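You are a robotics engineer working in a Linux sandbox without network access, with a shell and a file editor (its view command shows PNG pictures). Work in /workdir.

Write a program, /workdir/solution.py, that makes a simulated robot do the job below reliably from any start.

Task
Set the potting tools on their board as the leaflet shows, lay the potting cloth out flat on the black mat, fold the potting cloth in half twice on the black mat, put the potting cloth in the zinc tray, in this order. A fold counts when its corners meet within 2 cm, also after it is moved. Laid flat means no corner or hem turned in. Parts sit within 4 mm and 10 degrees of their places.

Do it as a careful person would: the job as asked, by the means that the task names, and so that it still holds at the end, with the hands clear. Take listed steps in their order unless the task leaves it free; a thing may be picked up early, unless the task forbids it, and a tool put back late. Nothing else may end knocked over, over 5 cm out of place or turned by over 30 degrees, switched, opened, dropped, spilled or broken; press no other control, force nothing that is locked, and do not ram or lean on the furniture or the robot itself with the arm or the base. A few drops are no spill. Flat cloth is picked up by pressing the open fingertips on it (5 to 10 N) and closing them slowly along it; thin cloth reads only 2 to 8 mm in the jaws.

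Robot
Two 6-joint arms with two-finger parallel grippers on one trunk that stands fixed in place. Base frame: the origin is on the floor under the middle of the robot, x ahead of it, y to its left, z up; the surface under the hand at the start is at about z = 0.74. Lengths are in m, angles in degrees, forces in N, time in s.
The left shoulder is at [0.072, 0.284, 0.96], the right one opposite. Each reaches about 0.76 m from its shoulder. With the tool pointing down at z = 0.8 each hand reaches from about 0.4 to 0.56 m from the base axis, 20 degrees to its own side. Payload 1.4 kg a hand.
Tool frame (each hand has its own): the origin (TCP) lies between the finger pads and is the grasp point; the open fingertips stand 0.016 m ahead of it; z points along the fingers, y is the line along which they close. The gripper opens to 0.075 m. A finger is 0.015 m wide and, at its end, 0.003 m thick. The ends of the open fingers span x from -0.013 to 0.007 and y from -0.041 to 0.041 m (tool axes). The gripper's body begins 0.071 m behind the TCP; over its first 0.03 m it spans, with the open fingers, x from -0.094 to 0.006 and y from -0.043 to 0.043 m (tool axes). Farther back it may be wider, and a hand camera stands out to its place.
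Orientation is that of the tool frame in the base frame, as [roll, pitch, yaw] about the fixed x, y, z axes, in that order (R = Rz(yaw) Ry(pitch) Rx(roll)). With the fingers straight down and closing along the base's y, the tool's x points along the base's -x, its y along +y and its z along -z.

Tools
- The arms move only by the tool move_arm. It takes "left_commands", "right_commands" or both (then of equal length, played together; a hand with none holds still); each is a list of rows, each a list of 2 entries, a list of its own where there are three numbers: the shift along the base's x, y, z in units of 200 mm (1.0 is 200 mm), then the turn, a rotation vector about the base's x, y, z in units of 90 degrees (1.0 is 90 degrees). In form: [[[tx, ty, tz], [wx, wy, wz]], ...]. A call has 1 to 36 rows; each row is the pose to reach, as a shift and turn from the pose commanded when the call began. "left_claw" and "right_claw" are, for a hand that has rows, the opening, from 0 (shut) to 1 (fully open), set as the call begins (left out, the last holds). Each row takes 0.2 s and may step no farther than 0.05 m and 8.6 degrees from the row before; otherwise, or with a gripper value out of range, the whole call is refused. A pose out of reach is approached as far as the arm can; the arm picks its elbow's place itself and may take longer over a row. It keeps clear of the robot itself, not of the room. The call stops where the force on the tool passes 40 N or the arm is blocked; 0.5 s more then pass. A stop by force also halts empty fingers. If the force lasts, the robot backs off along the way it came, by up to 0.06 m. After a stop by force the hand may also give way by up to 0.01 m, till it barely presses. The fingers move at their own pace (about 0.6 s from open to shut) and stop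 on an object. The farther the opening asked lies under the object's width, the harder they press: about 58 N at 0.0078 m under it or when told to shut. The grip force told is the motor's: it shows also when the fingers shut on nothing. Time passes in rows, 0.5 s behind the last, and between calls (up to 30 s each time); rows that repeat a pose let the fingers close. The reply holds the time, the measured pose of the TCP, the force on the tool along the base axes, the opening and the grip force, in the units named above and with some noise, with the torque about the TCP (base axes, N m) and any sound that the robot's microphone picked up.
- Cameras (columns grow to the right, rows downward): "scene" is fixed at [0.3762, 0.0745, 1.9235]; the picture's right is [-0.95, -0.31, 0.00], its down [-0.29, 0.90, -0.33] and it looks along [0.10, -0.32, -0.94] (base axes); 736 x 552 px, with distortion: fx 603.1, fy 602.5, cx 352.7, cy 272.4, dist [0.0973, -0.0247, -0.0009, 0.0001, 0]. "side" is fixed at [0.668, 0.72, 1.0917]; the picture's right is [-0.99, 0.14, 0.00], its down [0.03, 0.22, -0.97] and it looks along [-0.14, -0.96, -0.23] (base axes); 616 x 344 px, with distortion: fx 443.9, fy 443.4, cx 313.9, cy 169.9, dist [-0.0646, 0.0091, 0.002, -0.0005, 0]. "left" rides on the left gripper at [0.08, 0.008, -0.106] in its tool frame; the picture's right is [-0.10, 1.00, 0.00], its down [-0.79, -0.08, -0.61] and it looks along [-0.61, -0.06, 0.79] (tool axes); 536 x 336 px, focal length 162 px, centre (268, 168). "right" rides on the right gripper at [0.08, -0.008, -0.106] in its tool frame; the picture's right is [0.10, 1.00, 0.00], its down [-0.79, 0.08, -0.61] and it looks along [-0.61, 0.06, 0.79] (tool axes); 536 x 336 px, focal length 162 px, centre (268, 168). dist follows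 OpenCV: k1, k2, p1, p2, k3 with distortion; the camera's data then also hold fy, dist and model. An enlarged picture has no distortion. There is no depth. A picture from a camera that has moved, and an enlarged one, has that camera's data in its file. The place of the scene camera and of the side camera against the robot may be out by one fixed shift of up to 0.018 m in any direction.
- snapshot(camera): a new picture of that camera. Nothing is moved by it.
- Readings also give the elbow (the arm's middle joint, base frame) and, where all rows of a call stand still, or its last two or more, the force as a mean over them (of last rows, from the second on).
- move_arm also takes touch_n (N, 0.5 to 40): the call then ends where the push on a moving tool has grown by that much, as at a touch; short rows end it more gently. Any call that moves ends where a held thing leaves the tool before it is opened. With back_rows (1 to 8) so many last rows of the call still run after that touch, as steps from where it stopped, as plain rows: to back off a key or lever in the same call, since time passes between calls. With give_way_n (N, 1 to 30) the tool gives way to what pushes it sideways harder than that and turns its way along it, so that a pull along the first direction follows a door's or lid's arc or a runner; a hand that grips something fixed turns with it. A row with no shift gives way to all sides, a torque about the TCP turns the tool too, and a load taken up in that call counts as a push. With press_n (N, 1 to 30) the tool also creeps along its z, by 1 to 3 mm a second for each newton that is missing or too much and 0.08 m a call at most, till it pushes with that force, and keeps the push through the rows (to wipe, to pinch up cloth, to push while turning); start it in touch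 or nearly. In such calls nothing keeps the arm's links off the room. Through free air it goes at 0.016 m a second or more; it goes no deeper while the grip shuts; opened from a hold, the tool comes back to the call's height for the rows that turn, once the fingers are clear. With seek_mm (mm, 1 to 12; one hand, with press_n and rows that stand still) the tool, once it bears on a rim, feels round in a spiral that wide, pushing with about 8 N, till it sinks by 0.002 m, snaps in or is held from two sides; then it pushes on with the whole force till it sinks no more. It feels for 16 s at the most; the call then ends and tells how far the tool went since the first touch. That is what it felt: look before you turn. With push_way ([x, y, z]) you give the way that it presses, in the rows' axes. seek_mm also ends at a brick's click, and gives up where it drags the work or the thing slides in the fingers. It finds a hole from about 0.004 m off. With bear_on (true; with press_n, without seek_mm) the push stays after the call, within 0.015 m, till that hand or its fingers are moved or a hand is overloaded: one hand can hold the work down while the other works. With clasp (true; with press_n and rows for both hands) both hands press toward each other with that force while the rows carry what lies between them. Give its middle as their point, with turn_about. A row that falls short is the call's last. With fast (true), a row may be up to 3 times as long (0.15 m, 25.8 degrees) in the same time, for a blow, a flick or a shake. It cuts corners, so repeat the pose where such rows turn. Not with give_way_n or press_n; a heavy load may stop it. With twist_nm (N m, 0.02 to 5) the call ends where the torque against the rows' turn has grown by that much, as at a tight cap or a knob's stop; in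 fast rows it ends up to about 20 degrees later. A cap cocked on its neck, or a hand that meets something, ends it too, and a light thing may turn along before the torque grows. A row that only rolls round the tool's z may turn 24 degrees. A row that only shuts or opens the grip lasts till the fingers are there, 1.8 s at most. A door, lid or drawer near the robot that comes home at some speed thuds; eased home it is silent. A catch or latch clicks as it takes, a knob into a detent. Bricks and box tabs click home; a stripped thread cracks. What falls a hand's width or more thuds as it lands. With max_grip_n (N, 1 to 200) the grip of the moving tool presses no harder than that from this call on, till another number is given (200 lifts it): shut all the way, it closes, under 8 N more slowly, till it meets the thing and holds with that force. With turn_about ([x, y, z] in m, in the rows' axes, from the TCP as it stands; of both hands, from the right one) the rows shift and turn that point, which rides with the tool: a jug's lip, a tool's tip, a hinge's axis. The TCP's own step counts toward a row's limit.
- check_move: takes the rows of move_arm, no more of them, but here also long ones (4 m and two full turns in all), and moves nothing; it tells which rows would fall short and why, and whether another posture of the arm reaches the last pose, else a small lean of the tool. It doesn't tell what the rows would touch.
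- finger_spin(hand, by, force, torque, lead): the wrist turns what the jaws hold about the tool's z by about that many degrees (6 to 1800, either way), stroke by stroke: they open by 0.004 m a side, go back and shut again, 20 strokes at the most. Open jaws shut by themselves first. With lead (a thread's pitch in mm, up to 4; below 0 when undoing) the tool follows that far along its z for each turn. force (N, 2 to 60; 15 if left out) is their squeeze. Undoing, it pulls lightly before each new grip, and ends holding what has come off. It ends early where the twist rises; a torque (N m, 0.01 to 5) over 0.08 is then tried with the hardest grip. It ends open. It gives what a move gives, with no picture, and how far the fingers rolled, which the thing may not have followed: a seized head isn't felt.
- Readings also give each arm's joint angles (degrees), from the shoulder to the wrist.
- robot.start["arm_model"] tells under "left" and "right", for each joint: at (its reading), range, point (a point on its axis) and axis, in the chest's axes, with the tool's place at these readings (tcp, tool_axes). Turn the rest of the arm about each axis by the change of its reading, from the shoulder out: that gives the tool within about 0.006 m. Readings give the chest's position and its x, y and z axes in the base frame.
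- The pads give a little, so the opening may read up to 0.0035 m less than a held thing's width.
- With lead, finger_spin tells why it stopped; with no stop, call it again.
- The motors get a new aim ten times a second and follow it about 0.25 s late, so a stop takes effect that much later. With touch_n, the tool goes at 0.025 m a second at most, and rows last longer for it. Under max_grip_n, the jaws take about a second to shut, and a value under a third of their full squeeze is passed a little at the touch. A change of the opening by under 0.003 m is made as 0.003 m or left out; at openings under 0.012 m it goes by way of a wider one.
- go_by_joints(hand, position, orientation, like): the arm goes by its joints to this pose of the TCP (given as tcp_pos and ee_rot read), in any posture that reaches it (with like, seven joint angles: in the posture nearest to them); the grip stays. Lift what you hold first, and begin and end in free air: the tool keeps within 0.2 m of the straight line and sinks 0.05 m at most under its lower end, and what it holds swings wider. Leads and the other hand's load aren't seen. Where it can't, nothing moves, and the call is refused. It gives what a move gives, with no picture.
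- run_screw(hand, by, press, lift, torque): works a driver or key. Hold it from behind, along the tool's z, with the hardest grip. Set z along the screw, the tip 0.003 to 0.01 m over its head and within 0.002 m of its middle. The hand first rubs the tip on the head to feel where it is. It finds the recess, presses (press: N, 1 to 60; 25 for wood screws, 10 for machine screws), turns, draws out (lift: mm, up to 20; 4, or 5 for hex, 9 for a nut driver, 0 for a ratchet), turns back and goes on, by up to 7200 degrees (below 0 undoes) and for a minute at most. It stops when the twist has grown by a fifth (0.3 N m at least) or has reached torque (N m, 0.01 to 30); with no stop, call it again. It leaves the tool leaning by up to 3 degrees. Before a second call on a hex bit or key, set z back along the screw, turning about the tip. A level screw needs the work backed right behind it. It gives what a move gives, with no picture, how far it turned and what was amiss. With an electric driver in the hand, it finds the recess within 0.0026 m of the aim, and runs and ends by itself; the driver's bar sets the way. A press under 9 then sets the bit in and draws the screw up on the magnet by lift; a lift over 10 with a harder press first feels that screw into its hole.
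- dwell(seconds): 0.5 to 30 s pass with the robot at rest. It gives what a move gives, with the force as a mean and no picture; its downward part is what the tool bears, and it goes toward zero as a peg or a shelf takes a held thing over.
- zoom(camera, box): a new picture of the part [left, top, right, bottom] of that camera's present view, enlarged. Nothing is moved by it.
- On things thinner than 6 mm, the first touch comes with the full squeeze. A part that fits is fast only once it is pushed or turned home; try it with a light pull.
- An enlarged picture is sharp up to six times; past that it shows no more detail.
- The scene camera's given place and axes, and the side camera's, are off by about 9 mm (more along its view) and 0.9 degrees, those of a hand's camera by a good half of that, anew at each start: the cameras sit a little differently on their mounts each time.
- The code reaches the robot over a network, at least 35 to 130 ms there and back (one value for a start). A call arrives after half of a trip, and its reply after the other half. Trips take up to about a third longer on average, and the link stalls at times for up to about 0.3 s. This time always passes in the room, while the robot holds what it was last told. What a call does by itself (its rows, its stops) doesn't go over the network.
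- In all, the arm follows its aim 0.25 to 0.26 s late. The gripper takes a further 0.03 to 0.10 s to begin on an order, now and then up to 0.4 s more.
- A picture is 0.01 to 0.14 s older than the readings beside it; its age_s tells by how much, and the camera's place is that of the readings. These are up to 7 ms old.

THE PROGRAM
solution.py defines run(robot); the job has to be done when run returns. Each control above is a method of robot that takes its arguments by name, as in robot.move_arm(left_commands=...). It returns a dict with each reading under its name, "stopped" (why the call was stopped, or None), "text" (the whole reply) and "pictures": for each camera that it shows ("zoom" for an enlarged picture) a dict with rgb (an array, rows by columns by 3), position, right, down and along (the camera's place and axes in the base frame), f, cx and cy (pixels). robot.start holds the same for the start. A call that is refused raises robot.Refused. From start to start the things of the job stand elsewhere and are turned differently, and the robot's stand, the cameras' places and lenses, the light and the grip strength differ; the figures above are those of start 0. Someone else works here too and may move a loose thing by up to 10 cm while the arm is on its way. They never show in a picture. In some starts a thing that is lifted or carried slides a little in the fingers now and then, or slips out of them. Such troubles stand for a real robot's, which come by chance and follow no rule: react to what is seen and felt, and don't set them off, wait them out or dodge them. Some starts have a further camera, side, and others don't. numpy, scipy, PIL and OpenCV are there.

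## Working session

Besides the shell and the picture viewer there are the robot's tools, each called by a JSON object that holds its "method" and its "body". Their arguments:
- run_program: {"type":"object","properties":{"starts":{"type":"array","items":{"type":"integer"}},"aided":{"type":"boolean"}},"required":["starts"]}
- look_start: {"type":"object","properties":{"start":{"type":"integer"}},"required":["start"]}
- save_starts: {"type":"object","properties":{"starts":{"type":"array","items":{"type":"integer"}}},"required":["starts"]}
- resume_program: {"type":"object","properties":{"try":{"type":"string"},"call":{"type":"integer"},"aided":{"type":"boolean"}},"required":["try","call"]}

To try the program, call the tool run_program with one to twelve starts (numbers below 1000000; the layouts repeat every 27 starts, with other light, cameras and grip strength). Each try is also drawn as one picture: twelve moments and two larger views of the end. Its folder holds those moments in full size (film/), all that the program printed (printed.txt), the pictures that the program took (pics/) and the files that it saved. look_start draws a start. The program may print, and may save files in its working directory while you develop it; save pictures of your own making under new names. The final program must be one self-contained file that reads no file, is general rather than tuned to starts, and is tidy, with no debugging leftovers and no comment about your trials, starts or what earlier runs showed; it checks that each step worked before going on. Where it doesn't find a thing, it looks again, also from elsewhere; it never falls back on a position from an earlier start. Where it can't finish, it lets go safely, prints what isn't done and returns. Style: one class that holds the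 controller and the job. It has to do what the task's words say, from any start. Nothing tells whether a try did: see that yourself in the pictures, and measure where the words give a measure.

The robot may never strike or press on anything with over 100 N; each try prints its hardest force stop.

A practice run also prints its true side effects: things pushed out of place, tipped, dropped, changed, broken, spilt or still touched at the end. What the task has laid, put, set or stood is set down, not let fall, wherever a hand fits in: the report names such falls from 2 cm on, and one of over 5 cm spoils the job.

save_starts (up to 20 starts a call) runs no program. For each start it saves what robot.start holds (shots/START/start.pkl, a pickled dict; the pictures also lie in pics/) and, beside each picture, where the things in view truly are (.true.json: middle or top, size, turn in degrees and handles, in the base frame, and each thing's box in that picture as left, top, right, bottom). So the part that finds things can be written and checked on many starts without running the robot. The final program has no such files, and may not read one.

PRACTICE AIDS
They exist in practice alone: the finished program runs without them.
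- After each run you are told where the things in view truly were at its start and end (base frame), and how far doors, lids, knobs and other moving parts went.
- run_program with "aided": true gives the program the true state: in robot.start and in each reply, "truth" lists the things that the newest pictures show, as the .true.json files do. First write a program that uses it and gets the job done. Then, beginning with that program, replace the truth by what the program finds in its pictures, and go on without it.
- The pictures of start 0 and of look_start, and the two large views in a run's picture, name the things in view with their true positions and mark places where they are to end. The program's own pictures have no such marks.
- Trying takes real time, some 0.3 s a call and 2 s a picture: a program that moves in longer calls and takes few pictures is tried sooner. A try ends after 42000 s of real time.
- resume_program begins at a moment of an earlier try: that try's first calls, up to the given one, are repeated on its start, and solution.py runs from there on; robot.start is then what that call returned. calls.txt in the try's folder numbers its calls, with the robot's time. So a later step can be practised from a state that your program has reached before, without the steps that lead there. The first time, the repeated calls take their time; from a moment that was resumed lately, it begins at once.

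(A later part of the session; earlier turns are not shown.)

```bash
cd /workdir && python - <<'E'
from ed import *
sub('src/k_items.py','< 0.62).all(1)','< 0.65).all(1)')
between('exp/plib.py','def stage_items','def dev_strip','')
between('exp/plib.py','def stage_end',None,'''def dev_packet(j,v,P,swing): log('PACKET',keepv(j,v,'packet'),'share %.3f'%v.share,np.round(P.sides*1e3).astype(int).tolist(),'swing %d'%np.degrees(swing),pairs(j))
def tray_name(j): return 'zinc tray' if 'zinc tray' in j.robot.truth else 'kit tray'
def dev_stage(j,name,arg=None):
    j.stage=(name,arg)
    if name=='items':
        log('ITEMS',[dev_seat(j,it)[5:] for it in KIT],'intr %.3f %.3f'%(j.intrusion(j.board,BOARD_HALF),j.intrusion(j.tray,TRAY_HALF)),j.strayed('board'),j.strayed('tray'))
    if name in('fold1','fold2'):
        v=folded_view(j,name);sidepic(j,name,np.r_[v.middle,MAT_Z],.13)
    checkpoint(j,name);times(j)
def dev_done(j):
    j.picture('scene');log('END',[dev_seat(j,it)[5:] for it in KIT],j.strayed('board'),j.strayed('tray'),pairs(j));times(j)
''')
sub('exp/plib.py',"'top',tcloth(j)['top_z'],","'top',(tcloth(j) or {}).get('top_z'),")
between('exp/plib.py','def dev_follow','def dev_place','')
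open('exp/p1.py','w').write('''def run(robot):
    j=PottingJob(Counted(robot));j.keep=0
    log('UNDONE',guarded(j.perform));guarded(dev_done,j)
''')
open('exp/r1.py','w').write('''def run(robot):
    j=PottingJob(Counted(robot));j.keep=1
    guarded(body,j);guarded(dev_done,j)
def body(j):
    global rolled
    j.take_bearings();j.clear_board();log('BOARD',j.strayed('board'));checkpoint(j,'cleared')
    y=j.mat[1,3];sab={} if y<-.2 else {'air blower':1,'powder tub':1,'yellow rake':1,'white fork':-1} if y<.1 else {'squeeze bottle':1,'red spade':-1,'blue brush':1} if y<.17 else {'twine spool':1,'squeeze bottle':-1,'yellow rake':-1}
    real,check,bring=rolled,j.check_roll,j.bring_item
    def bad(item):
        global rolled
        if item.name not in sab: return bring(item)
        j.rolls[item.name]=sab.pop(item.name)
        if item.upright: rolled=lambda a:shifted(real(a*(1.75 if 'tub' in item.name else 1.3)),-.004*UP)
        m=j.plan_move(item);rolled=real;j.rolls.pop(item.name);log('SABOTAGE',item.name,m and dev_move(m))
        if m:
            j.park([OTHER[m.hand]]);g=j.pick_item(item,m)
            if g is not None and j.deliver(item,m,g) and not item.upright: j.rolls[item.name]=0
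    j.bring_item=bad
    log('TOOLS',j.set_tools());log('RETURN',j.return_furniture())
''')
E
./mk.sh clib ilib plib r1 && python -c "
import ast,sys;ast.parse(open('solution.py').read())" && python -m pyflakes solution.py 2>&1 | head -20; cat > names.py <<'E'
# undefined global names and unknown self attributes in solution.py
import ast,builtins,symtable,re,sys
src=open(sys.argv[1] if len(sys.argv)>1 else 'solution.py').read();top=symtable.symtable(src,'s','exec');G={s.get_name() for s in top.get_symbols() if s.is_assigned() or s.is_imported() or s.is_namespace()}|set(dir(builtins));used=set()
def walk(t):
    for s in t.get_symbols():
        if s.is_referenced() and (s.is_global() or t is top):
            used.add(s.get_name())
            if s.get_name() not in G: print('undefined',s.get_name(),'in',t.get_name())
        elif t.get_type()=='function' and s.is_local() and not s.is_referenced() and s.get_name() not in('_','self') and len(sys.argv)>2 and not any(s.get_name() in c.get_identifiers() for c in t.get_children()): print('unused local',s.get_name(),'in',t.get_name())
    for c in t.get_children(): walk(c)
walk(top)
tree=ast.parse(src);cls=[n for n in tree.body if isinstance(n,ast.ClassDef)][0];M={n.name for n in cls.body if isinstance(n,ast.FunctionDef)}
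A=[n for n in ast.walk(cls) if isinstance(n,ast.Attribute) and isinstance(n.value,ast.Name) and n.value.id=='self'];S={n.attr for n in A if isinstance(n.ctx,ast.Store)}
print('unknown self:',{n.attr for n in A}-M-S,'unused methods:',M-{n.attr for n in A})
if len(sys.argv)>2: print('unused globals',{s.get_name() for s in top.get_symbols()}-used)
E
python names.py
```

```text
python3.13: No module named pyflakes
undefined j in top
undefined label in top
undefined v in top
undefined t in top
undefined C in top
unknown self: set() unused methods: {'perform', '__init__', 'set_jaws'}
```

```bash
cd /workdir && python - <<'E'
from ed import *
between('src/g_arms.py','    def set_jaws','    # ------------------------------------------------------------ looking','')
sub('names.py','s.is_global() or t is top','(s.is_global() and not s.is_local()) or t is top')
E
./mk.sh clib ilib plib r1 && python names.py
```

```text
unknown self: set() unused methods: {'perform', '__init__'}
```

{"method": "run_program", "body": {"starts": [27,30,32,37], "aided": true}}

```text
start 27: the program ran to its end; ended at 1184 s after 798 calls; force stops 0; side effects: none; picture: runs/044_start27/film.png
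truly, at the start (base frame, m): tool board middle [0.71, -0.031, 0.75], turned -32.0 degrees; red mini spade middle [0.221, -0.808, 0.753], turned 48.0 degrees; yellow mini rake middle [0.1, -0.701, 0.754], turned 48.0 degrees; blue mini brush middle [0.26, -0.845, 0.753], turned 48.0 degrees; purple mini dibber middle [0.139, -0.737, 0.753], turned 48.0 degrees; white mini fork middle [0.181, -0.772, 0.753], turned 48.0 degrees; squeeze bottle middle [0.295, -0.699, 0.807], turned -42.0 degrees; air blower middle [0.35, -0.749, 0.8], turned -42.0 degrees; sealed powder tub middle [0.24, -0.65, 0.767], turned -42.0 degrees; twine spool middle [0.185, -0.601, 0.769], turned -42.0 degrees; potting cloth middle [0.306, -0.308, 0.765], its own corners [[0.324, -0.184, 0.75], [0.304, -0.301, 0.743], [0.292, -0.449, 0.743], [0.31, -0.214, 0.779]], 21% lying open; black mat top [0.379, -0.308, 0.742], turned -135.0 degrees; kit tray top [0.211, -0.738, 0.744], turned -42.0 degrees; zinc tray middle [0.211, -0.738, 0.748], turned -42.0 degrees
truly, at the end (base frame, m): tool board middle [0.701, 0.002, 0.75], turned -31.0 degrees; red mini spade middle [0.618, -0.122, 0.763], turned -32.0 degrees; yellow mini rake middle [0.638, -0.087, 0.764], turned -31.0 degrees; blue mini brush middle [0.657, -0.054, 0.763], turned -32.0 degrees; purple mini dibber middle [0.678, -0.02, 0.763], turned -31.0 degrees; white mini fork middle [0.701, 0.014, 0.763], turned -31.0 degrees; squeeze bottle middle [0.735, 0.14, 0.811], turned -29.0 degrees; air blower middle [0.806, 0.097, 0.804], turned -31.0 degrees; sealed powder tub middle [0.698, 0.08, 0.772], turned -28.0 degrees; twine spool middle [0.77, 0.037, 0.773], turned -28.0 degrees; potting cloth middle [0.306, -0.308, 0.765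], its own corners [[0.324, -0.184, 0.75], [0.304, -0.301, 0.743], [0.292, -0.449, 0.743], [0.31, -0.214, 0.779]], 21% lying open; black mat top [0.379, -0.308, 0.742], turned -135.0 degrees; kit tray top [0.211, -0.739, 0.744], turned -42.0 degrees; zinc tray middle [0.211, -0.739, 0.748], turned -42.0 degrees

start 30: the program ran to its end; ended at 937 s after 639 calls; force stops 0; side effects: none; picture: runs/044_start30/film.png
truly, at the start (base frame, m): tool board middle [0.325, 0.517, 0.751], turned 158.0 degrees; red mini spade middle [0.553, -0.136, 0.755], turned -165.0 degrees; yellow mini rake middle [0.597, -0.292, 0.755], turned -165.0 degrees; blue mini brush middle [0.54, -0.084, 0.755], turned -165.0 degrees; purple mini dibber middle [0.583, -0.24, 0.754], turned -165.0 degrees; white mini fork middle [0.567, -0.189, 0.754], turned -165.0 degrees; squeeze bottle middle [0.431, -0.188, 0.808], turned 105.0 degrees; air blower middle [0.412, -0.116, 0.802], turned 105.0 degrees; sealed powder tub middle [0.451, -0.259, 0.768], turned 105.0 degrees; twine spool middle [0.471, -0.331, 0.769], turned 105.0 degrees; potting cloth middle [0.403, 0.189, 0.764], its own corners [[0.318, 0.282, 0.751], [0.393, 0.177, 0.743], [0.482, 0.076, 0.743], [0.383, 0.258, 0.777]], 20% lying open; black mat top [0.386, 0.15, 0.742], turned -90.0 degrees; kit tray top [0.523, -0.2, 0.745], turned 105.0 degrees; zinc tray middle [0.523, -0.2, 0.749], turned 105.0 degrees
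truly, at the end (base frame, m): tool board middle [0.339, 0.552, 0.751], turned 159.0 degrees; red mini spade middle [0.397, 0.688, 0.763], turned 159.0 degrees; yellow mini rake middle [0.383, 0.651, 0.765], turned 159.0 degrees; blue mini brush middle [0.372, 0.614, 0.764], turned 158.0 degrees; purple mini dibber middle [0.356, 0.578, 0.764], turned 158.0 degrees; white mini fork middle [0.341, 0.541, 0.764], turned 158.0 degrees; squeeze bottle middle [0.329, 0.41, 0.813], turned 58.0 degrees; air blower middle [0.252, 0.441, 0.806], turned -22.0 degrees; sealed powder tub middle [0.355, 0.474, 0.773], turned -26.0 degrees; twine spool middle [0.277, 0.505, 0.774], turned -24.0 degrees; potting cloth middle [0.403, 0.189, 0.764], its own corners [[0.318, 0.282, 0.751], [0.393, 0.177, 0.743], [0.482, 0.076, 0.743], [0.383, 0.258, 0.777]], 20% lying open; black mat top [0.386, 0.15, 0.742], turned -90.0 degrees; kit tray top [0.512, -0.19, 0.745], turned 100.0 degrees

start 32: the program ran to its end; ended at 867 s after 605 calls; force stops 0; side effects: none; picture: runs/044_start32/film.png
truly, at the start (base frame, m): tool board middle [0.352, 0.422, 0.751], turned -26.0 degrees; red mini spade middle [0.494, -0.272, 0.754], turned -134.0 degrees; yellow mini rake middle [0.611, -0.384, 0.755], turned -134.0 degrees; blue mini brush middle [0.457, -0.233, 0.755], turned -134.0 degrees; purple mini dibber middle [0.573, -0.346, 0.754], turned -134.0 degrees; white mini fork middle [0.533, -0.31, 0.754], turned -134.0 degrees; squeeze bottle middle [0.416, -0.378, 0.808], turned 136.0 degrees; air blower middle [0.363, -0.326, 0.801], turned 136.0 degrees; sealed powder tub middle [0.469, -0.429, 0.768], turned 136.0 degrees; twine spool middle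 [0.522, -0.48, 0.769], turned 136.0 degrees; potting cloth middle [0.349, 0.037, 0.763], its own corners [[0.289, 0.14, 0.751], [0.339, 0.056, 0.743], [0.389, -0.115, 0.743], [0.301, 0.125, 0.767]], 20% lying open; black mat top [0.386, 0.05, 0.742], turned -90.0 degrees; kit tray top [0.501, -0.342, 0.745], turned 136.0 degrees; zinc tray middle [0.501, -0.342, 0.749], turned 136.0 degrees
truly, at the end (base frame, m): tool board middle [0.372, 0.457, 0.751], turned -27.0 degrees; red mini spade middle [0.3, 0.328, 0.765], turned -27.0 degrees; yellow mini rake middle [0.316, 0.363, 0.766], turned -28.0 degrees; blue mini brush middle [0.333, 0.399, 0.764], turned -28.0 degrees; purple mini dibber middle [0.353, 0.434, 0.764], turned -27.0 degrees; white mini fork middle [0.373, 0.466, 0.764], turned -28.0 degrees; squeeze bottle middle [0.397, 0.599, 0.811], turned -35.0 degrees; air blower middle [0.589, 0.16, 0.764], turned 148.0 degrees; sealed powder tub middle [0.366, 0.537, 0.772], turned -25.0 degrees; twine spool middle [0.439, 0.498, 0.774], turned -29.0 degrees; potting cloth middle [0.349, 0.037, 0.763], its own corners [[0.289, 0.14, 0.751], [0.339, 0.056, 0.743], [0.389, -0.115, 0.743], [0.301, 0.125, 0.767]], 20% lying open; kit tray top [0.502, -0.342, 0.745], turned 136.0 degrees

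start 37: the program ran to its end; ended at 1875 s after 1478 calls; force stops 0; side effects: none; picture: runs/044_start37/film.png
truly, at the start (base frame, m): tool board middle [0.452, 0.5, 0.751], turned 11.0 degrees; red mini spade middle [0.416, -0.09, 0.754], turned -85.0 degrees; yellow mini rake middle [0.577, -0.075, 0.756], turned -85.0 degrees; blue mini brush middle [0.362, -0.092, 0.754], turned -85.0 degrees; purple mini dibber middle [0.523, -0.079, 0.755], turned -85.0 degrees; white mini fork middle [0.469, -0.086, 0.755], turned -85.0 degrees; squeeze bottle middle [0.443, -0.219, 0.807], turned -175.0 degrees; air blower middle [0.37, -0.225, 0.8], turned -175.0 degrees; sealed powder tub middle [0.517, -0.212, 0.768], turned -175.0 degrees; twine spool middle [0.591, -0.206, 0.77], turned -175.0 degrees; potting cloth middle [0.389, 0.174, 0.764], its own corners [[0.319, 0.276, 0.745], [0.376, 0.201, 0.743], [0.467, 0.073, 0.743], [0.32, 0.233, 0.773]], 20% lying open; kit tray top [0.473, -0.13, 0.745], turned -175.0 degrees; zinc tray middle [0.473, -0.13, 0.749], turned -175.0 degrees
truly, at the end (base frame, m): tool board middle [0.47, 0.516, 0.751], turned 8.0 degrees; red mini spade middle [0.485, 0.368, 0.765], turned 8.0 degrees; yellow mini rake middle [0.573, 0.198, 0.752], turned 79.0 degrees; blue mini brush middle [0.47, 0.446, 0.765], turned 8.0 degrees; purple mini dibber middle [0.467, 0.486, 0.765], turned 8.0 degrees; white mini fork middle [0.464, 0.528, 0.765], turned 8.0 degrees; squeeze bottle middle [0.41, 0.647, 0.811], turned 19.0 degrees; air blower middle [0.492, 0.657, 0.804], turned 135.0 degrees; sealed powder tub middle [0.418, 0.577, 0.772], turned 8.0 degrees; twine spool middle [0.86, 0.111,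 0.759], turned 0.0 degrees; potting cloth middle [0.389, 0.174, 0.764], its own corners [[0.319, 0.276, 0.745], [0.376, 0.201, 0.743], [0.467, 0.073, 0.743], [0.32, 0.233, 0.773]], 20% lying open; black mat top [0.436, 0.2, 0.742], turned -90.0 degrees; kit tray top [0.473, -0.13, 0.745], turned -175.0 degrees
```

```bash
cd /workdir; for s in 27 30 32 37; do echo "== $s"; grep -v "^   \(look\|in hand\|seat \|board share\|grip\|down\|floor\|sits\)" runs/044_start$s/dev.txt | cut -c1-130 | head -$([ $s = 27 ] && echo 100 || echo 0); wc -l runs/044_start$s/dev.txt; done
```

```text
== 27
survey 0.95
calib 2.4
   seek squeeze bottle 0.77 True err [ 2 -4  1] 1 tilt 0
   seek air blower 0.91 True err [ 2 -5  0] 1 tilt 0
   seek twine spool 1.00 True err [ 2 -2  1] 1 tilt 0
   seek powder tub 0.89 True err [ 2 -3  1] 1 tilt 0
   seek purple dibber 0.62 True err [ 2 -3  0] -0 tilt 0
   seek blue brush 0.89 True err [ 1 -4  0] -0 tilt 0
   seek yellow rake 0.79 True err [ 1 -2  0] -0 tilt 0
   seek red spade 0.72 True err [-2 -6  0] -0 tilt 0
   seek white fork 0.82 True err [ 1 -2  0] -0 tilt 0
   pull left [-130.   80.    0.] cost 0.3 lean 46
   rim 0.0192 [-0.3 -3.4  3.6]
   haul left [-130.   80.    0.] miss 9.3 [  2.7  -0.    1.    5.3 -10.4  -0.3] [8.2, 4.9, -0.1]
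BOARD [ 0.114 -0.102  0.   ]
CHECKPOINT cleared call 76 clock 130.1
   stay white fork 0.81 [-6. -6.  0.] 0 err [-4 -9  0] -0 tilt 0
MOVE air blower right relay cost 5.4 lean 24 h 0.825 to [ 0.41 -0.13] t 130
MOVE air blower left seat cost 1.9 lean 42 h 0.851 to [0.69 0.18] t 157
===== air blower True TRUE [ 2.5 -0.8 -0.8] -1 tilt 0
   tray moved [0. 0.]
   stay white fork 0.82 [ 6.  6. -0.] 0 err [ 1 -2  0] -0 tilt 0
MOVE squeeze bottle right relay cost 3.2 lean 12 h 0.840 to [ 0.38 -0.1 ] t 200
MOVE squeeze bottle left seat cost 0.9 lean 24 h 0.867 to [0.61 0.21] t 228
===== squeeze bottle True TRUE [ 1.5  1.5 -0.8] -2 tilt 0
   tray moved [2.5 0. ]
MOVE twine spool right relay cost 5.5 lean 12 h 0.815 to [ 0.38 -0.07] t 271
MOVE twine spool left seat cost 3.1 lean 42 h 0.814 to [0.66 0.11] t 301
===== twine spool True TRUE [ 0.9 -1.6 -0.8] -1 tilt 0
MOVE powder tub right relay cost 3.9 lean -0 h 0.816 to [ 0.47 -0.16] t 346
MOVE powder tub left seat cost 1.9 lean 42 h 0.814 to [0.59 0.15] t 375
===== powder tub True TRUE [ 2.1  0.5 -0.3] -0 tilt 0
   tray moved [0. 0.]
MOVE white fork right relay cost 6.2 lean 8 h 0.802 to [ 0.38 -0.13] t 417
   roll 2 [86. 89. 66. 91.] err [ -6 -11   4] -0 tilt 0
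MOVE white fork left seat cost 3.8 lean 24 h 0.829 to [0.57 0.09] t 463
   roll -1 [ 48.  48. 121.  81.] err [ 0 -2  5] 0 tilt 45
MOVE white fork left seat cost 3.7 lean 24 h 0.829 to [0.57 0.09] t 502
   roll -1 [ 50.  51. 117.  80.] err [-3 -6  5] -1 tilt 45
MOVE white fork left seat cost 3.7 lean 24 h 0.829 to [0.57 0.09] t 536
   roll -1 [ 67.  67. 116.  91.] err [-2 -6  6] -1 tilt 45
MOVE white fork left seat cost 3.7 lean 24 h 0.829 to [0.57 0.09] t 564
   roll -1 [ 48.  49. 117.  79.] err [-3 -5  6] -1 tilt 45
MOVE white fork left seat cost 3.7 lean 24 h 0.829 to [0.57 0.09] t 595
   roll -1 [ 47.  40. 121.  71.] err [-3 -6  6] -1 tilt 45
===== white fork False TRUE [-112.  -264.6  -16.8] -118 tilt 45
   tray moved [0. 0.]
   stay white fork 0.91 [13. -9. -0.] -1 err [ 4 -3  6] -1 tilt 45
   seek white fork 0.93 True err [ 5 -2  3] -1 tilt 45
MOVE purple dibber right relay cost 4.8 lean 8 h 0.802 to [ 0.44 -0.13] t 635
MOVE purple dibber left seat cost 1.6 lean 24 h 0.802 to [0.55 0.06] t 676
===== purple dibber True TRUE [ 2.  -1.5 -0.8] -0 tilt 0
   seek white fork 0.95 True err [ 5 -3  3] -1 tilt 45
MOVE white fork left seat cost 3.9 lean 24 h 0.829 to [0.57 0.09] t 724
   roll -1 [ 45.  44. 125.  72.] err [-1 -4  3] -1 tilt 45
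MOVE white fork left seat cost 3.6 lean 24 h 0.829 to [0.57 0.09] t 762
   roll -1 [ 43.  41. 117.  64.] err [-1 -3  6] -0 tilt 46
MOVE white fork left seat cost 3.6 lean 24 h 0.829 to [0.57 0.09] t 793
   roll -1 [ 42.  48. 116.  66.] err [-1 -3  6] -1 tilt 46
MOVE white fork left seat cost 3.6 lean 24 h 0.829 to [0.57 0.09] t 821
   roll -1 [ 42.  45. 116.  66.] err [-1 -3  6] -0 tilt 46
MOVE white fork left seat cost 3.6 lean 24 h 0.829 to [0.57 0.09] t 850
   roll None [90. 79. 82. 79.] err [ 1 -2  2] -1 tilt 2
===== white fork True TRUE [ 2.1  1.4 -0.8] -0 tilt 5
MOVE blue brush right relay cost 6.6 lean -16 h 0.802 to [ 0.38 -0.13] t 886
MOVE blue brush left seat cost 2.5 lean 24 h 0.802 to [0.54 0.02] t 925
===== blue brush True TRUE [ 1.9 -2.7 -0.8] -0 tilt 0
MOVE yellow rake right relay cost 4.2 lean -0 h 0.801 to [ 0.5  -0.22] t 969
MOVE yellow rake right seat cost 2.0 lean 8 h 0.802 to [ 0.52 -0.02] t 1008
===== yellow rake True TRUE [ 0.3  1.5 -1.8] -0 tilt 8
   tray moved [-5.  0.]
MOVE red spade right relay cost 4.3 lean 16 h 0.802 to [ 0.44 -0.19] t 1047
MOVE red spade right seat cost 1.6 lean 8 h 0.802 to [ 0.51 -0.06] t 1086
===== red spade True TRUE [-0.6 -2.2 -0.8] 1 tilt 0
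TOOLS True
   shove left [ 87. -94.   0.] cost 0.7 lean 24 share 0.96 226
   haul left [  95. -102.    0.] miss 53.4 [ 0.5 -0.8 -0.7 -6.2 -0.1  1. ] [-3.0, 1.0, 0.7]
   shove left [ 31. -38.   0.] cost 0.8 lean 24 share 0.99 211
   haul left [ 38. -47.   0.] miss 1.7 [ 0.2 -0.6 -0.2 -4.8 -0.7  0.7] [-8.9, 5.2, 0.8]
RETURN True
END ['[ 0.1 -0.5 -0.8] -0 tilt 0', '[ 1.1 -0.2 -0.8] 2 tilt 0', '[ 0.1 -0.5 -0.8] 3 tilt 0', '[ 0.3 -0.7 -0.3] 3 tilt 0', '[-0.2 -
real {'go_by_joints': 4, 'move_arm': 881, 'snapshot': 30, 'zoom': 55, 'dwell': 1} cpu 46
266 runs/044_start27/dev.txt
== 30
243 runs/044_start30/dev.txt
== 32
251 runs/044_start32/dev.txt
== 37
643 runs/044_start37/dev.txt
```

```bash
cd /workdir && grep -n "" runs/044_start27/dev.txt | sed -n '/MOVE white fork right/,/t 564/p' | cut -c1-150; tail -12 runs/044_start27/dev.txt | cut -c1-200; for s in 30 32 37; do echo "== $s"; grep "^SABO\|^=====\|roll\|LOST\|\[stop\|\[short\|CRASH\|^MOVE.*None\|TOOLS" runs/044_start$s/dev.txt | cut -c1-110 | head -42; done
```

```text
88:MOVE white fork right relay cost 6.2 lean 8 h 0.802 to [ 0.38 -0.13] t 417
89:   look right 0.69 0.64 [-7.  -8.   3.1] err [ -6 -11   4] -0 tilt 0
90:   look right 0.74 0.62 [ 3.2 -2.8  2.3] err [ -3 -13   6] 1 tilt 0
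91:   roll 2 [86. 89. 66. 91.] err [ -6 -11   4] -0 tilt 0
92:   floor -1.1 of 12.0 [1.1, 1.6, 3.9]
93:   grip right 0.017 [[-3.1, 4.0, -4.0], [-0.9, -0.7, 0.1]]
94:   in hand 0.65 0.61 [[-7.2, 0.6, -1.0], [0.0, 0.6, 0.0]] err [ 0 -1  7] 0 tilt 36
95:   down [[-0.5, -0.0, 0.7], [0.1, 0.2, -0.3]] [-0.7, -0.8, 3.6]
96:MOVE white fork left seat cost 3.8 lean 24 h 0.829 to [0.57 0.09] t 463
97:   look left 0.87 0.81 [-1.  -3.1 -1. ] err [ 0 -2  5] 0 tilt 45
98:   look left 0.90 0.79 [ 0.6 -1.8 -0.5] err [ 1 -4  5] 1 tilt 45
99:   roll -1 [ 48.  48. 121.  81.] err [ 0 -2  5] 0 tilt 45
100:   floor 5.0 of 12.0 [1.5, 1.9, 8.4]
101:   grip left 0.017 [[-0.8, -0.4, 0.8], [0.3, -0.0, 0.0]]
102:   in hand 0.89 0.85 [[3.4, -0.4, 0.2], [0.0, 1.0, 0.0]] err [-1 -6  4] -0 tilt 8
103:   down [[3.3, -4.3, 1.9], [-1.2, -0.8, 0.0]] [-2.5, 1.9, 2.6]
104:MOVE white fork left seat cost 3.7 lean 24 h 0.829 to [0.57 0.09] t 502
105:   look left 0.95 0.88 [  6.9 -10.9  -0.4] err [-3 -6  6] -1 tilt 45
106:   look left 0.97 0.93 [ 0.1  0.  -0.9] err [-3 -6  5] -1 tilt 45
107:   look left 0.92 0.83 [ 2.7 -0.3 -0.6] err [ 0 -6  4] -0 tilt 45
108:   roll -1 [ 50.  51. 117.  80.] err [-3 -6  5] -1 tilt 45
109:   floor 4.1 of 12.0 [2.3, 1.7, 7.5]
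110:   grip left 0.017 [[-1.3, 0.9, 0.6], [-0.2, 0.1, 0.3]]
111:   in hand 0.90 0.85 [[1.1, 0.1, -0.5], [0.0, 0.5, -0.0]] err [-1 -6  4] 0 tilt 8
112:   down [[0.7, -1.9, 0.3], [-0.9, -0.3, 0.0]] [-1.2, 0.9, 3.4]
113:MOVE white fork left seat cost 3.7 lean 24 h 0.829 to [0.57 0.09] t 536
114:   look left 0.95 0.90 [ 3.4 -7.5 -0.5] err [-2 -6  6] -1 tilt 45
115:   look left 0.95 0.87 [ 2.8 -0.1 -0.7] err [ 0 -6  5] -0 tilt 45
116:   roll -1 [ 67.  67. 116.  91.] err [-2 -6  6] -1 tilt 45
117:   floor 5.0 of 12.0 [1.1, 2.6, 8.4]
118:   grip left 0.017 [[-0.9, 0.6, -0.0], [-0.2, -0.3, -0.2]]
119:   in hand 0.88 0.81 [[-2.2, 0.4, -0.6], [-0.0, 0.9, 0.1]] err [-2 -6  4] 0 tilt 7
120:   down [[0.7, -3.0, 0.2], [-0.7, -0.6, -0.4]] [-0.1, 0.2, 2.9]
121:MOVE white fork left seat cost 3.7 lean 24 h 0.829 to [0.57 0.09] t 564
===== red spade True TRUE [-0.6 -2.2 -0.8] 1 tilt 0
   board share 0.93 [-0. -0.]
TOOLS True
   shove left [ 87. -94.   0.] cost 0.7 lean 24 share 0.96 226
   haul left [  95. -102.    0.] miss 53.4 [ 0.5 -0.8 -0.7 -6.2 -0.1  1. ] [-3.0, 1.0, 0.7]
   board share 0.97 [ 64.9 -41.9]
   shove left [ 31. -38.   0.] cost 0.8 lean 24 share 0.99 211
   haul left [ 38. -47.   0.] miss 1.7 [ 0.2 -0.6 -0.2 -4.8 -0.7  0.7] [-8.9, 5.2, 0.8]
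   board share 0.96 [ 39.6 -27.7]
RETURN True
END ['[ 0.1 -0.5 -0.8] -0 tilt 0', '[ 1.1 -0.2 -0.8] 2 tilt 0', '[ 0.1 -0.5 -0.8] 3 tilt 0', '[ 0.3 -0.7 -0.3] 3 tilt 0', '[-0.2 -0.7 -0.8] -0 tilt 0', '[-0.4 -1.7 -0.8] -0 tilt 0', '[-0.4 -1.1 -0.8] 
real {'go_by_joints': 4, 'move_arm': 881, 'snapshot': 30, 'zoom': 55, 'dwell': 1} cpu 46
== 30
===== air blower True TRUE [ 1.4 -0.8  1.2] 179 tilt 0
SABOTAGE squeeze bottle right relay cost 3.1 lean -0 h 0.841 to [0.27 0.06]
===== squeeze bottle True TRUE [1.4 0.2 1.2] -101 tilt 0
===== twine spool True TRUE [0.  0.1 0.2] 177 tilt 0
===== powder tub True TRUE [0.5 0.2 0.7] 175 tilt 0
   roll 2 [118. 100. 112. 131.] err [ 2 -5 -1] -1 tilt 0
   roll None [55. 42. 40. 38.] err [-2  1  3] -0 tilt 0
===== white fork True TRUE [ 0.2 -0.9  0.2] -1 tilt 0
===== purple dibber True TRUE [ 1.5 -0.8  0.2] -1 tilt 0
SABOTAGE blue brush right relay cost 7.1 lean 16 h 0.802 to [ 0.27 -0.09]
===== yellow rake True TRUE [ 1.9  0.8 -0.8] 0 tilt 0
SABOTAGE red spade right relay cost 7.3 lean 8 h 0.802 to [ 0.24 -0.24]
   roll -1 [28. 30. 42. 29.] err [-3  0  7] -0 tilt 43
   roll -1 [ 65.  68. 117.  50.] err [-3 -1  5] 0 tilt 45
   roll None [110.  89.  70.  57.] err [-3  2  2] 0 tilt 0
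===== blue brush True TRUE [-0.1 -0.2  0.2] -1 tilt 0
   roll None [142.  74.  63.  55.] err [-1 -2  0] -1 tilt 0
===== red spade True TRUE [ 1.1  1.2 -0.8] 0 tilt 1
TOOLS True
== 32
SABOTAGE air blower right relay cost 3.5 lean -14 h 0.853 to [0.48 0.2 ]
===== squeeze bottle True TRUE [ 0.8  1.9 -0.8] -8 tilt 0
MOVE air blower None t 232
===== air blower False TRUE [ 287.2 -302.1  -40.8] 175 tilt 97
MOVE air blower None t 232
===== air blower False TRUE [ 287.2 -302.1  -40.8] 175 tilt 97
MOVE air blower None t 232
===== air blower False TRUE [ 287.2 -302.1  -40.8] 175 tilt 97
MOVE air blower None t 232
===== air blower False TRUE [ 287.2 -302.1  -40.8] 175 tilt 97
===== twine spool True TRUE [1.4 0.5 0.2] -2 tilt 0
SABOTAGE powder tub None
===== powder tub True TRUE [ 0.9  1.2 -0.3] 2 tilt 0
SABOTAGE white fork right relay cost 6.7 lean 8 h 0.824 to [0.45 0.23]
===== purple dibber True TRUE [ 1.5 -0.1  0.2] -0 tilt 0
   roll None [134. 108.  85.  98.] err [-1  6 -2] 1 tilt 0
===== white fork True TRUE [ 1.9 -2.4  0.2] -1 tilt 0
MOVE air blower None t 555
===== air blower False TRUE [ 287.2 -302.1  -40.8] 175 tilt 97
===== blue brush True TRUE [0.1 0.2 0.2] -1 tilt 0
SABOTAGE yellow rake right relay cost 8.2 lean 32 h 0.802 to [ 0.27 -0.16]
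===== red spade True TRUE [0.9 1.4 1.2] -0 tilt 0
   roll -1 [37. 33. 48. 39. 36. 45. 37. 41.] err [3 0 7] 1 tilt 45
   roll -2 [65. 65. 84. 84. 85. 82. 69. 72.] err [-2  5  8] 1 tilt 45
   roll None [92. 77. 64. 91. 87. 72. 81. 93.] err [0 6 1] 1 tilt 0
===== yellow rake True TRUE [0.3 0.4 0.2] -1 tilt 0
MOVE air blower None t 864
===== air blower False TRUE [ 287.2 -302.1  -40.8] 175 tilt 97
TOOLS False
== 37
===== air blower False TRUE [ 4.1 12.1  1.2] -2 tilt 17
SABOTAGE squeeze bottle right relay cost 4.4 lean 12 h 0.842 to [ 0.28 -0.15]
MOVE air blower None t 188
===== air blower False TRUE [ 4.1 12.1  1.2] -2 tilt 17
MOVE squeeze bottle None t 188
===== squeeze bottle False TRUE [-244.7 -835.   -50.8] 177 tilt 90
MOVE air blower None t 188
===== air blower False TRUE [ 4.1 12.1  1.2] -2 tilt 17
MOVE squeeze bottle None t 188
===== squeeze bottle False TRUE [-244.7 -835.   -50.8] 177 tilt 90
MOVE air blower None t 188
===== air blower False TRUE [ 4.1 12.1  1.2] -2 tilt 17
MOVE squeeze bottle None t 188
===== squeeze bottle False TRUE [-244.7 -835.   -50.8] 177 tilt 90
MOVE air blower None t 188
===== air blower False TRUE [ 4.1 12.1  1.2] -2 tilt 17
MOVE squeeze bottle None t 188
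===== squeeze bottle False TRUE [-244.7 -835.   -50.8] 177 tilt 90
SABOTAGE twine spool right relay cost 6.3 lean 24 h 0.816 to [0.55 0.09]
===== powder tub True TRUE [-1.1  0.6 -0.3] 0 tilt 0
MOVE twine spool None t 320
===== twine spool False TRUE [ 283.5 -624.2  -14.8] -11 tilt 90
MOVE twine spool None t 320
===== twine spool False TRUE [ 283.5 -624.2  -14.8] -11 tilt 90
MOVE twine spool None t 320
===== twine spool False TRUE [ 283.5 -624.2  -14.8] -11 tilt 90
MOVE twine spool None t 320
===== twine spool False TRUE [ 283.5 -624.2  -14.8] -11 tilt 90
===== white fork False TRUE [ -68.7 -717.4  -10.8] -96 tilt 0
===== purple dibber True TRUE [ 1.1 -1.2  0.2] 0 tilt 0
   roll None [65. 43. 53. 50.] err [1 9 1] 0 tilt 0
===== white fork True TRUE [ 2.2  0.9 -0.8] 0 tilt 8
===== air blower True TRUE [ 0.6 -0.5 -0.8] 127 tilt 0
===== squeeze bottle True TRUE [ 1.5  1.5 -0.8] 11 tilt 0
===== blue brush True TRUE [-0.1 -1.6  0.2] 0 tilt 0
SABOTAGE yellow rake left relay cost 8.0 lean 32 h 0.828 to [0.25 0.36]
===== red spade True TRUE [ 1.6 -1.8  1.2] 0 tilt 0
   roll 1 [57. 83. 53. 64. 64. 62. 79. 61.] err [-7  2  6] 1 tilt 45
   roll 1 [ 95. 172.  92. 102.  93. 104. 146. 103.] err [-7  4  7] 1 tilt 45
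   roll 1 [ 94. 171.  89. 101.  93. 102. 146. 100.] err [-8  5  7] 1 tilt 45
   roll 1 [ 95. 172.  90. 102.  93. 102. 146. 103.] err [-7  5  7] 1 tilt 45
   roll 1 [ 96. 174.  92. 101.  94. 105. 150. 104.] err [-8  5  8] 1 tilt 45
```

```bash
cd /workdir && sed -n '/CHECKPOINT cleared/,/MOVE squeeze bottle None/p' runs/044_start37/dev.txt | cut -c1-150 | head -60; echo; sed -n '/SABOTAGE air/,/MOVE squeeze/p' runs/044_start32/dev.txt | cut -c1-150 | head -30
```

```text
CHECKPOINT cleared call 64 clock 106.8
   board share 0.97 [0.  0.1]
MOVE air blower left seat cost 3.6 lean 33 h 0.851 to [0.44 0.74] t 107
   look left 0.78 0.73 [-1.  -1.4  1.4] err [3 4 2] 0 tilt 0
   grip left 0.0426 [[-0.1, -1.1, 0.1], [0.2, 0.1, 0.1]]
   in hand 0.64 0.48 [[-2.9, 0.6, -1.9], [-0.2, 0.3, 0.0]] err [-10  10   2] 1 tilt 2
   seat 1.00 88 [-0.   0.   0.   2.1  4.2  0.2] sd [0.7 1.3 0.5]
   down [[-0.4, 7.0, 4.0], [2.2, 0.5, 0.2]] [3.8, 4.3, 2.2]
   seat 1.00 94 [-0.   0.1 -0.3  2.5  1.6  0.8] sd [0.8 1.5 0.7]
   sits 0.56 0.37 [[2.8, 6.7, 3.2], [-0.4, 0.3, -0.0]] TRUE [ 4.1 12.1  1.2] -2 tilt 17
===== air blower False TRUE [ 4.1 12.1  1.2] -2 tilt 17
   board share 0.97 [-0.1 -0. ]
   stay squeeze bottle 0.73 [ 1. -4.  0.] 12 err [3 7 1] 2 tilt 0
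   stay air blower 0.43 [-0.  4. -0.] 0 err [-12   2  -1] 3 tilt 17
   seek air blower 0.68 False err [ -8  13 -11] -122 tilt 17
SABOTAGE squeeze bottle right relay cost 4.4 lean 12 h 0.842 to [ 0.28 -0.15]
   look right 0.79 0.73 [-3.4 -6.9 -1.4] err [ 0  0 -1] 2 tilt 0
   grip right 0.0417 [[0.1, -0.2, -0.7], [0.1, -0.1, 0.0]]
   in hand 0.75 0.72 [[0.4, -0.7, -0.7], [0.1, -0.9, -0.2]] err [-2  3  6] 2 tilt 48
   down [[-1.7, -1.2, -2.8], [-0.4, 0.1, -0.0]] [-0.6, -0.2, 2.1]
   board share 0.96 [ 0. -0.]
   stay squeeze bottle 0.40 [8. 6. 0.] -102 err [ 5 -4 42] -90 tilt 90
   seek squeeze bottle 0.79 False err [2 2 3] -91 tilt 90
   seek air blower 0.67 False err [ -8  13 -11] -123 tilt 17
MOVE air blower None t 188
===== air blower False TRUE [ 4.1 12.1  1.2] -2 tilt 17
   board share 0.97 [-0. -0.]
   seek squeeze bottle 0.79 False err [2 2 3] -86 tilt 90
   seek air blower 0.66 False err [ -8  13 -11] -123 tilt 17
MOVE squeeze bottle None t 188

SABOTAGE air blower right relay cost 3.5 lean -14 h 0.853 to [0.48 0.2 ]
   look right 0.96 0.92 [ 0.7 -0.9  1.8] err [ 9 -1  1] 1 tilt 0
   grip right 0.0437 [[-0.9, 1.0, 0.6], [-0.3, 0.1, 0.0]]
   in hand 0.81 0.74 [[0.5, -0.6, -0.1], [0.0, -0.2, 0.0]] err [ 4 12  8] 1 tilt 48
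   down [[2.2, 1.1, 1.1], [0.5, -0.2, -0.2]] [0.9, 0.5, 1.4]
   board share 0.97 [-0. -0.]
   seek air blower 0.77 False err [ 7 12 12] -78 tilt 97
MOVE squeeze bottle right relay cost 2.7 lean -0 h 0.841 to [ 0.27 -0.16] t 160
```

```bash
cd /workdir && sed -n '150,320p' src/f_items.py
```

```text
            if other is not part and (in_front or (other.colour or "-")[:5] == part.colour[:5]):
                shown &= [cv2.pointPolygonTest(hull, tuple(u), False) < 0 for u in beside.tolist()]
        edges.append(edge(points[shown], normals[shown], part.colour, tangents=tangents[shown]))
    return [e for e in edges if len(e.points)]


def outline_scores(cam, edges, poses, depth):
    """How well an outline shows at each of the poses, judged at this depth on either side of it."""
    total, weight = np.zeros(len(poses)), 1e-9
    for e in edges:
        image, rarity = likeness(cam, e.inside), np.exp(4 * (e.normals @ e.normals.T - 1)).sum(1) ** -0.8
        rarity *= math.sqrt(len(rarity)) / rarity.sum() * (1 if e is edges[0] else 0.6)
        weight += rarity.sum()
        for i in range(0, len(poses), 8000):
            inner, outer = (project(cam, placed(poses[i:i + 8000], e.points + s * depth * e.normals)) for s in (-1, 1))
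            total[i:i + 8000] += stands_out(*(sample(m, side) for m in (image, cam.image) for side in (inner, outer))) @ rarity
    return total / weight


def poses_round(T, axes, ranges, steps):
    """A lattice of poses round one: turns about its origin, then shifts, along the axes."""
    counts = [round(r / s) if s else 0 for r, s in zip(ranges, steps)]
    v = np.array(list(itertools.product(*(range(-n, n + 1) for n in counts)))) * steps
    poses = np.tile(T, (len(v), 1, 1))
    poses[:, :3, :3] = Rotation.from_rotvec(v[:, :3] @ axes.T).as_matrix() @ T[:3, :3]
    poses[:, :3, 3] += v[:, 3:] @ axes.T
    return poses


def match_item(cam, item, poses, steps, axes=np.eye(3), doubt=lambda poses: 0.0):
    """The pose where an item's outline shows best, less the doubt about it, sought in a lattice with these steps and refined."""
    steps, scores, best = np.array(steps), np.zeros(len(poses)), []
    kinds = np.unique(poses[:, :3, :3].round(1).reshape(-1, 9), axis=0, return_inverse=True)[1].ravel()
    for kind in range(kinds.max() + 1):
        alike = poses[kinds == kind]
        scores[kinds == kind] = outline_scores(cam, silhouette(cam, alike[len(alike) // 2], item, 0.007), alike, 0.6 * steps[3])
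    scores -= doubt(poses)
    while len(best) < 8 and scores.max() > -9:
        best.append(poses[scores.argmax()])
        scores[np.linalg.norm(poses[:, :3, 3] - best[-1][:3, 3], axis=1) < steps[3] * (0.5 + 0.5 * len(best))] = -9
    for steps in (steps / 2, steps / 4):
        trials = np.array([poses_round(T, axes, steps, steps) for T in best])
        scores = np.array([outline_scores(cam, silhouette(cam, T, item, 0.004), t, max(0.001, 0.7 * steps[3])) - doubt(t)
                           for T, t in zip(best, trials)])
        best = trials[np.arange(len(best)), scores.argmax(1)]
    return best[scores.max(1).argmax()]


def fit_item(cam, item, T, spread, axes=np.eye(3), start=None):
    """Fits an item's pose to a picture; the spread is of its turn and shift from T along the axes. Quality runs from 0 to 1."""
    def moved(v):
        return nudged(T, np.r_[axes @ v[:3], axes @ v[3:]])

    def views(v):
        return [(cam, moved(v), lambda: silhouette(cam, moved(v), item), None)]

    scale = 0.001 * cam.f[0] / apply(inverse(cam.T), T[:3, 3])[2]
    start = None if start is None else (pose_change(T, start)[::-1] @ axes).ravel()
    fit = fit_outlines(views, spread, [math.ceil(r * scale) for r in (1.6, 1, 0.6)], start, max(0.8, 0.4 * scale))
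    fit.pose = moved(fit.v)
    fit.quality = (fit.share + outline_scores(cam, silhouette(cam, fit.pose, item), fit.pose[None], 0.0015)[0]) / 2
    return fit


def spot_item(cam, item, T, spread, axes=np.eye(3)):
    """Seeks and fits an item round a pose; the spread is of its turn and shift along the axes."""
    def doubt(poses):
        turns = Rotation.from_matrix(poses[:, :3, :3] @ T[:3, :3].T).as_rotvec()
        return 0.02 * ((np.hstack([turns @ axes, (poses[:, :3, 3] - T[:3, 3]) @ axes]) / spread) ** 2).sum(1)

    spread, steps = np.array(spread), np.repeat([0.09, 0.003], 3)
    steps[spread < 0.4 * steps] = 0
    found = match_item(cam, item, poses_round(T, axes, 2.7 * spread, steps), steps, axes, doubt)
    return max((fit_item(cam, item, T, spread, axes, start) for start in (found, T)), key=lambda f: f.quality - doubt(f.pose[None])[0])


def rolled(angle):
    return pose(turn([angle, 0, 0]))


def roll_scores(cam, item, T):
    """How sharply the outline of a tool's blade shows for each of the ways in which the tool may lie."""
    scores = []
    for P in (T @ rolled(k * math.pi / 4) for k in item.eighths):
        edges, poses = silhouette(cam, P, item.blade, 0.001), poses_round(P, T[:3, :3], [0, 0, 0.02, 0.002, 0, 0], [0, 0, 0.004, 0.001, 0, 0])
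        inner, outer = (sample(cam.image, project(cam, placed(poses, np.vstack([e.points + depth * e.normals for e in edges]))))
                        for depth in (-0.0004, 0.0004))
        step = np.linalg.norm((inner - outer) / (inner + outer + 60), axis=2)
        scores.append((step / (step + 0.1)).mean(1).max())
    return np.array(scores)


def squashed(item, closing, gap):
    """An item as it looks when jaws that close along this axis of its own have pressed it to their gap."""
    main, by = item.parts[0], min(0.0, (gap + 0.001) / item.width - 1)
    main = NS(colour=main.colour, points=main.points + by * np.outer(main.points @ closing, closing))
    return NS(**{**vars(item), "parts": [main] + item.parts[1:]})


def pale_bar(cam, poses):
    """How clearly a handle shows at each of the poses that is lighter or warmer than the ground on all its sides."""
    if "warmth" not in cam.maps:
        cam.maps["warmth"] = cv2.blur(cam.tones[..., 2] + 2 * (cam.tones[..., 0] - cam.tones[..., 1]), (3, 3))
    axis, scores = box_grid((0, 0), (0.03, 0), 0.01), []
    ends = np.array([[-0.047, 0, 0], [0.048, 0.008, 0], [0.048, -0.008, 0]])
    for i in range(0, len(poses), 8000):
        top, *round_it = (project(cam, placed(poses[i:i + 8000], points)) for points in (axis + 0.005 * UP, axis + [0, 0.015, 0], axis - [0, 0.015, 0], ends))
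        inner, left, right, beyond = (sample(cam.maps["warmth"], pixels) for pixels in (top, *round_it))
        sides = (np.clip((inner - np.maximum(left, right)) / 0.12, 0, 1) * sample(likeness(cam, "pale"), top)).mean(1)
        scores.append(sides * (0.4 + 0.6 * np.clip((inner[:, [0, -1, -1]] - beyond) / 0.12, 0, 1).mean(1)))
    return np.concatenate(scores)


def fit_from_afar(cam, item, T):
    """Fits an item that rests at about this pose, and tells which way it points."""
    spread = np.array([1e-4, 1e-4, 1e-4 if item.upright and stands(T) else 0.05, 0.003, 0.003, 1e-4])
    fit = fit_item(cam, item, T, spread)
    fit = fit_item(cam, item, item.pointed(cam, fit.pose) if stands(T) else fit.pose, spread)
    if item.parts[0].colour == "pale":
        fit.quality = 0.6 * fit.quality + 0.4 * pale_bar(cam, fit.pose[None])[0]
    return fit


def seek_item(cam, item, ground, known, toppled=False):
    """Seeks an item over the ground (n x 3) where it may be; gives its fit, or None. A round one keeps its known heading."""
    colour, base = item.parts[0].colour, TOPPLED if toppled else np.eye(3)
    places = ground + (item.width / 2 if toppled else item.rest) * UP
    if len(places):
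        places = places[sample(likeness(cam, colour), project(cam, places + item.parts[0].points.mean(0) * (not toppled))[None])[0] > 0.4]
    if not len(places):
        return None
    yaws = np.arange(0, 360, 20) if toppled else [0] if item.upright else np.arange(-90, 90, 7.5)
    poses = level_poses(places, heading(known[:, 0]) + np.radians(yaws), base)
    groups = [poses]
    if colour == "pale":
        groups, poses = [], poses[np.argsort(-pale_bar(cam, poses))[:600]]
        while len(poses) and len(groups) < 4:
            near = np.linalg.norm(poses[:, :3, 3] - poses[0, :3, 3], axis=1) < 0.035
            groups, poses = groups + [poses[near][:12]], poses[~near]
    steps = [0, 0, 0.35 if toppled else 0.14 * (not item.upright), 0.004, 0.004, 0]
    return max((fit_from_afar(cam, item, match_item(cam, item, group, steps)) for group in groups), key=lambda fit: fit.quality)


def better(fit, other):
    """The better of two fits of an item, either of which may be None; it takes more to believe that it has toppled."""
    return max((f for f in (fit, other) if f), key=lambda f: f.quality + 0.06 * stands(f.pose), default=None)


STAND_OFF, LIFT_Z = pose(p=[0, 0, -0.07]), TABLE_Z + 0.04
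# How far out and up a carried item may leave its direct, low way.
DETOURS = np.array(sorted(itertools.product(np.arange(-7, 6) * 0.035, np.arange(6) * 0.027), key=norm))


def balls_at(points, radius):
    return np.column_stack([points, np.full(len(points), radius)])


def cheapest_route(costs, detours):
    """Which detour to take at each step, from none to none, by their costs (steps x detours); and the total."""
    change = np.linalg.norm(detours[:, None] - detours, axis=2)
    change = 3 * change + 100 * (change > 0.066)
    totals, backs = costs[0] + 100 * (np.arange(len(detours)) > 0), []
    for row in costs[1:]:
        backs.append((totals + change).argmin(1))
        totals = (totals + change).min(1) + row
    route = [0]
    for back in backs[::-1]:
        route.insert(0, back[route[0]])
    return route, float(totals[0])
```

```bash
cd /workdir && ls runs/044_start37/p_00* ; head -20 t59.py
```

```text
runs/044_start37/p_000_look.pkl
runs/044_start37/p_001_held.pkl
runs/044_start37/p_002_board.pkl
runs/044_start37/p_003_board.pkl
runs/044_start37/p_004_sits.pkl
runs/044_start37/p_005_area.pkl
runs/044_start37/p_006_look.pkl
runs/044_start37/p_007_held.pkl
runs/044_start37/p_008_area.pkl
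runs/044_start37/p_009_area.pkl
exec(open('dev.py').read());exec(open('exp/ilib.py').read())
import time
def pload(f):
    d=pickle.load(open(f,'rb'));c=dict(d['cam']);c['rgb']=cv2.imdecode(c['rgb'],1);h,w=c['rgb'].shape[:2];c['covered']=np.unpackbits(c['covered'])[:h*w].reshape(h,w)
    hand=min(HANDS,key=lambda h:norm(d['tools'][h][:3,3]-c['T'][:3,3]));return cam_from(c,d['gains'][hand]),d
if __name__=='__main__':
  R={};ims=[]
  for f in sorted(sum((glob.glob(p+'/p_*_look.pkl')+glob.glob(p+'/p_*_sits.pkl') for p in sys.argv[1:]),[])):
    d=pickle.load(open(f,'rb'));it=next(i for i in KIT if i.name==d['item'])
    if it.upright or len(it.eighths)<2: continue
    c,d=pload(f);s=roll_scores(c,it,d['P']);t=d['truth'][NAMES[it.name]]['tilt'];m=s[0]-s[1:].max();R.setdefault((it.name,t),[]).append(round(m*100))
    if m<.04 or t>20:
        print(f[5:],it.name,t,np.round(s*100));im=c.rgb.copy();P=d['P']@pose(turn([it.eighths[s.argmax()]*math.pi/4,0,0]))
        for e in silhouette(c,P,it.blade,.002): dots(im,project(c,apply(P,e.points)),(255,0,0))
        u=project(c,apply(P,[.08,0,0])).astype(int);im=cv2.getRectSubPix(im,(240,240),tuple(map(float,u)));cv2.putText(im,f[14:-4],(2,12),0,.45,(255,255,0));ims.append(im)
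  for k,v in R.items(): print(k,sorted(v))
  ims=(ims+[ims[0]*0]*5)[:min(24,(len(ims)+5)//6*6)];save('tmp/m.png',np.vstack([np.hstack(ims[k:k+6]) for k in range(0,len(ims),6)]))
```

```bash
cd /workdir && cat > pv.py <<'E'
exec(open('t59.py').read().split("if __name__")[0])
H=int(sys.argv[1]);ims=[]
for f in sys.argv[2:]:
    c,d=pload(f);it=next(i for i in KIT if i.name==d['item']);im=c.rgb.copy();P=d['P']@(it.seat if d['kind']=='board' else np.eye(4))
    for e in silhouette(c,P,it,.002): dots(im,project(c,apply(P,e.points)),(0,255,255),1)
    im=cv2.resize(im,None,fx=H/im.shape[0],fy=H/im.shape[0],interpolation=cv2.INTER_AREA);cv2.putText(im,f[9:-4],(2,12),0,.45,(255,255,0));ims.append(im)
rows=[[]]
for im in ims:
    if sum(x.shape[1] for x in rows[-1])+im.shape[1]>1500: rows.append([])
    rows[-1].append(im)
rows=[np.hstack(r) for r in rows];W=max(r.shape[1] for r in rows);save('tmp/m.png',np.vstack([np.pad(r,((0,0),(0,W-r.shape[1]),(0,0))) for r in rows]))
E
python pv.py 300 runs/044_start37/p_00[01245]*.pkl $(ls runs/044_start27/p_*look.pkl | sed -n '9,10p'); cat runs/044_start37/printed.txt | tail -5; sed -n 70,90p runs/044_start37/calls.txt | cut -c1-140
```

```text
70 117.7 s move_arm
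71 117.8 s zoom
72 119.0 s move_arm
73 120.0 s move_arm
74 120.9 s move_arm
75 122.5 s move_arm
76 123.5 s move_arm
77 124.4 s move_arm
78 126.4 s move_arm
79 127.8 s move_arm
80 134.1 s move_arm
81 136.9 s move_arm
82 137.0 s zoom
83 137.1 s snapshot
84 138.1 s move_arm
85 139.9 s move_arm
86 140.9 s move_arm
87 142.0 s move_arm
88 143.8 s move_arm
89 143.8 s snapshot
90 143.9 s zoom
```

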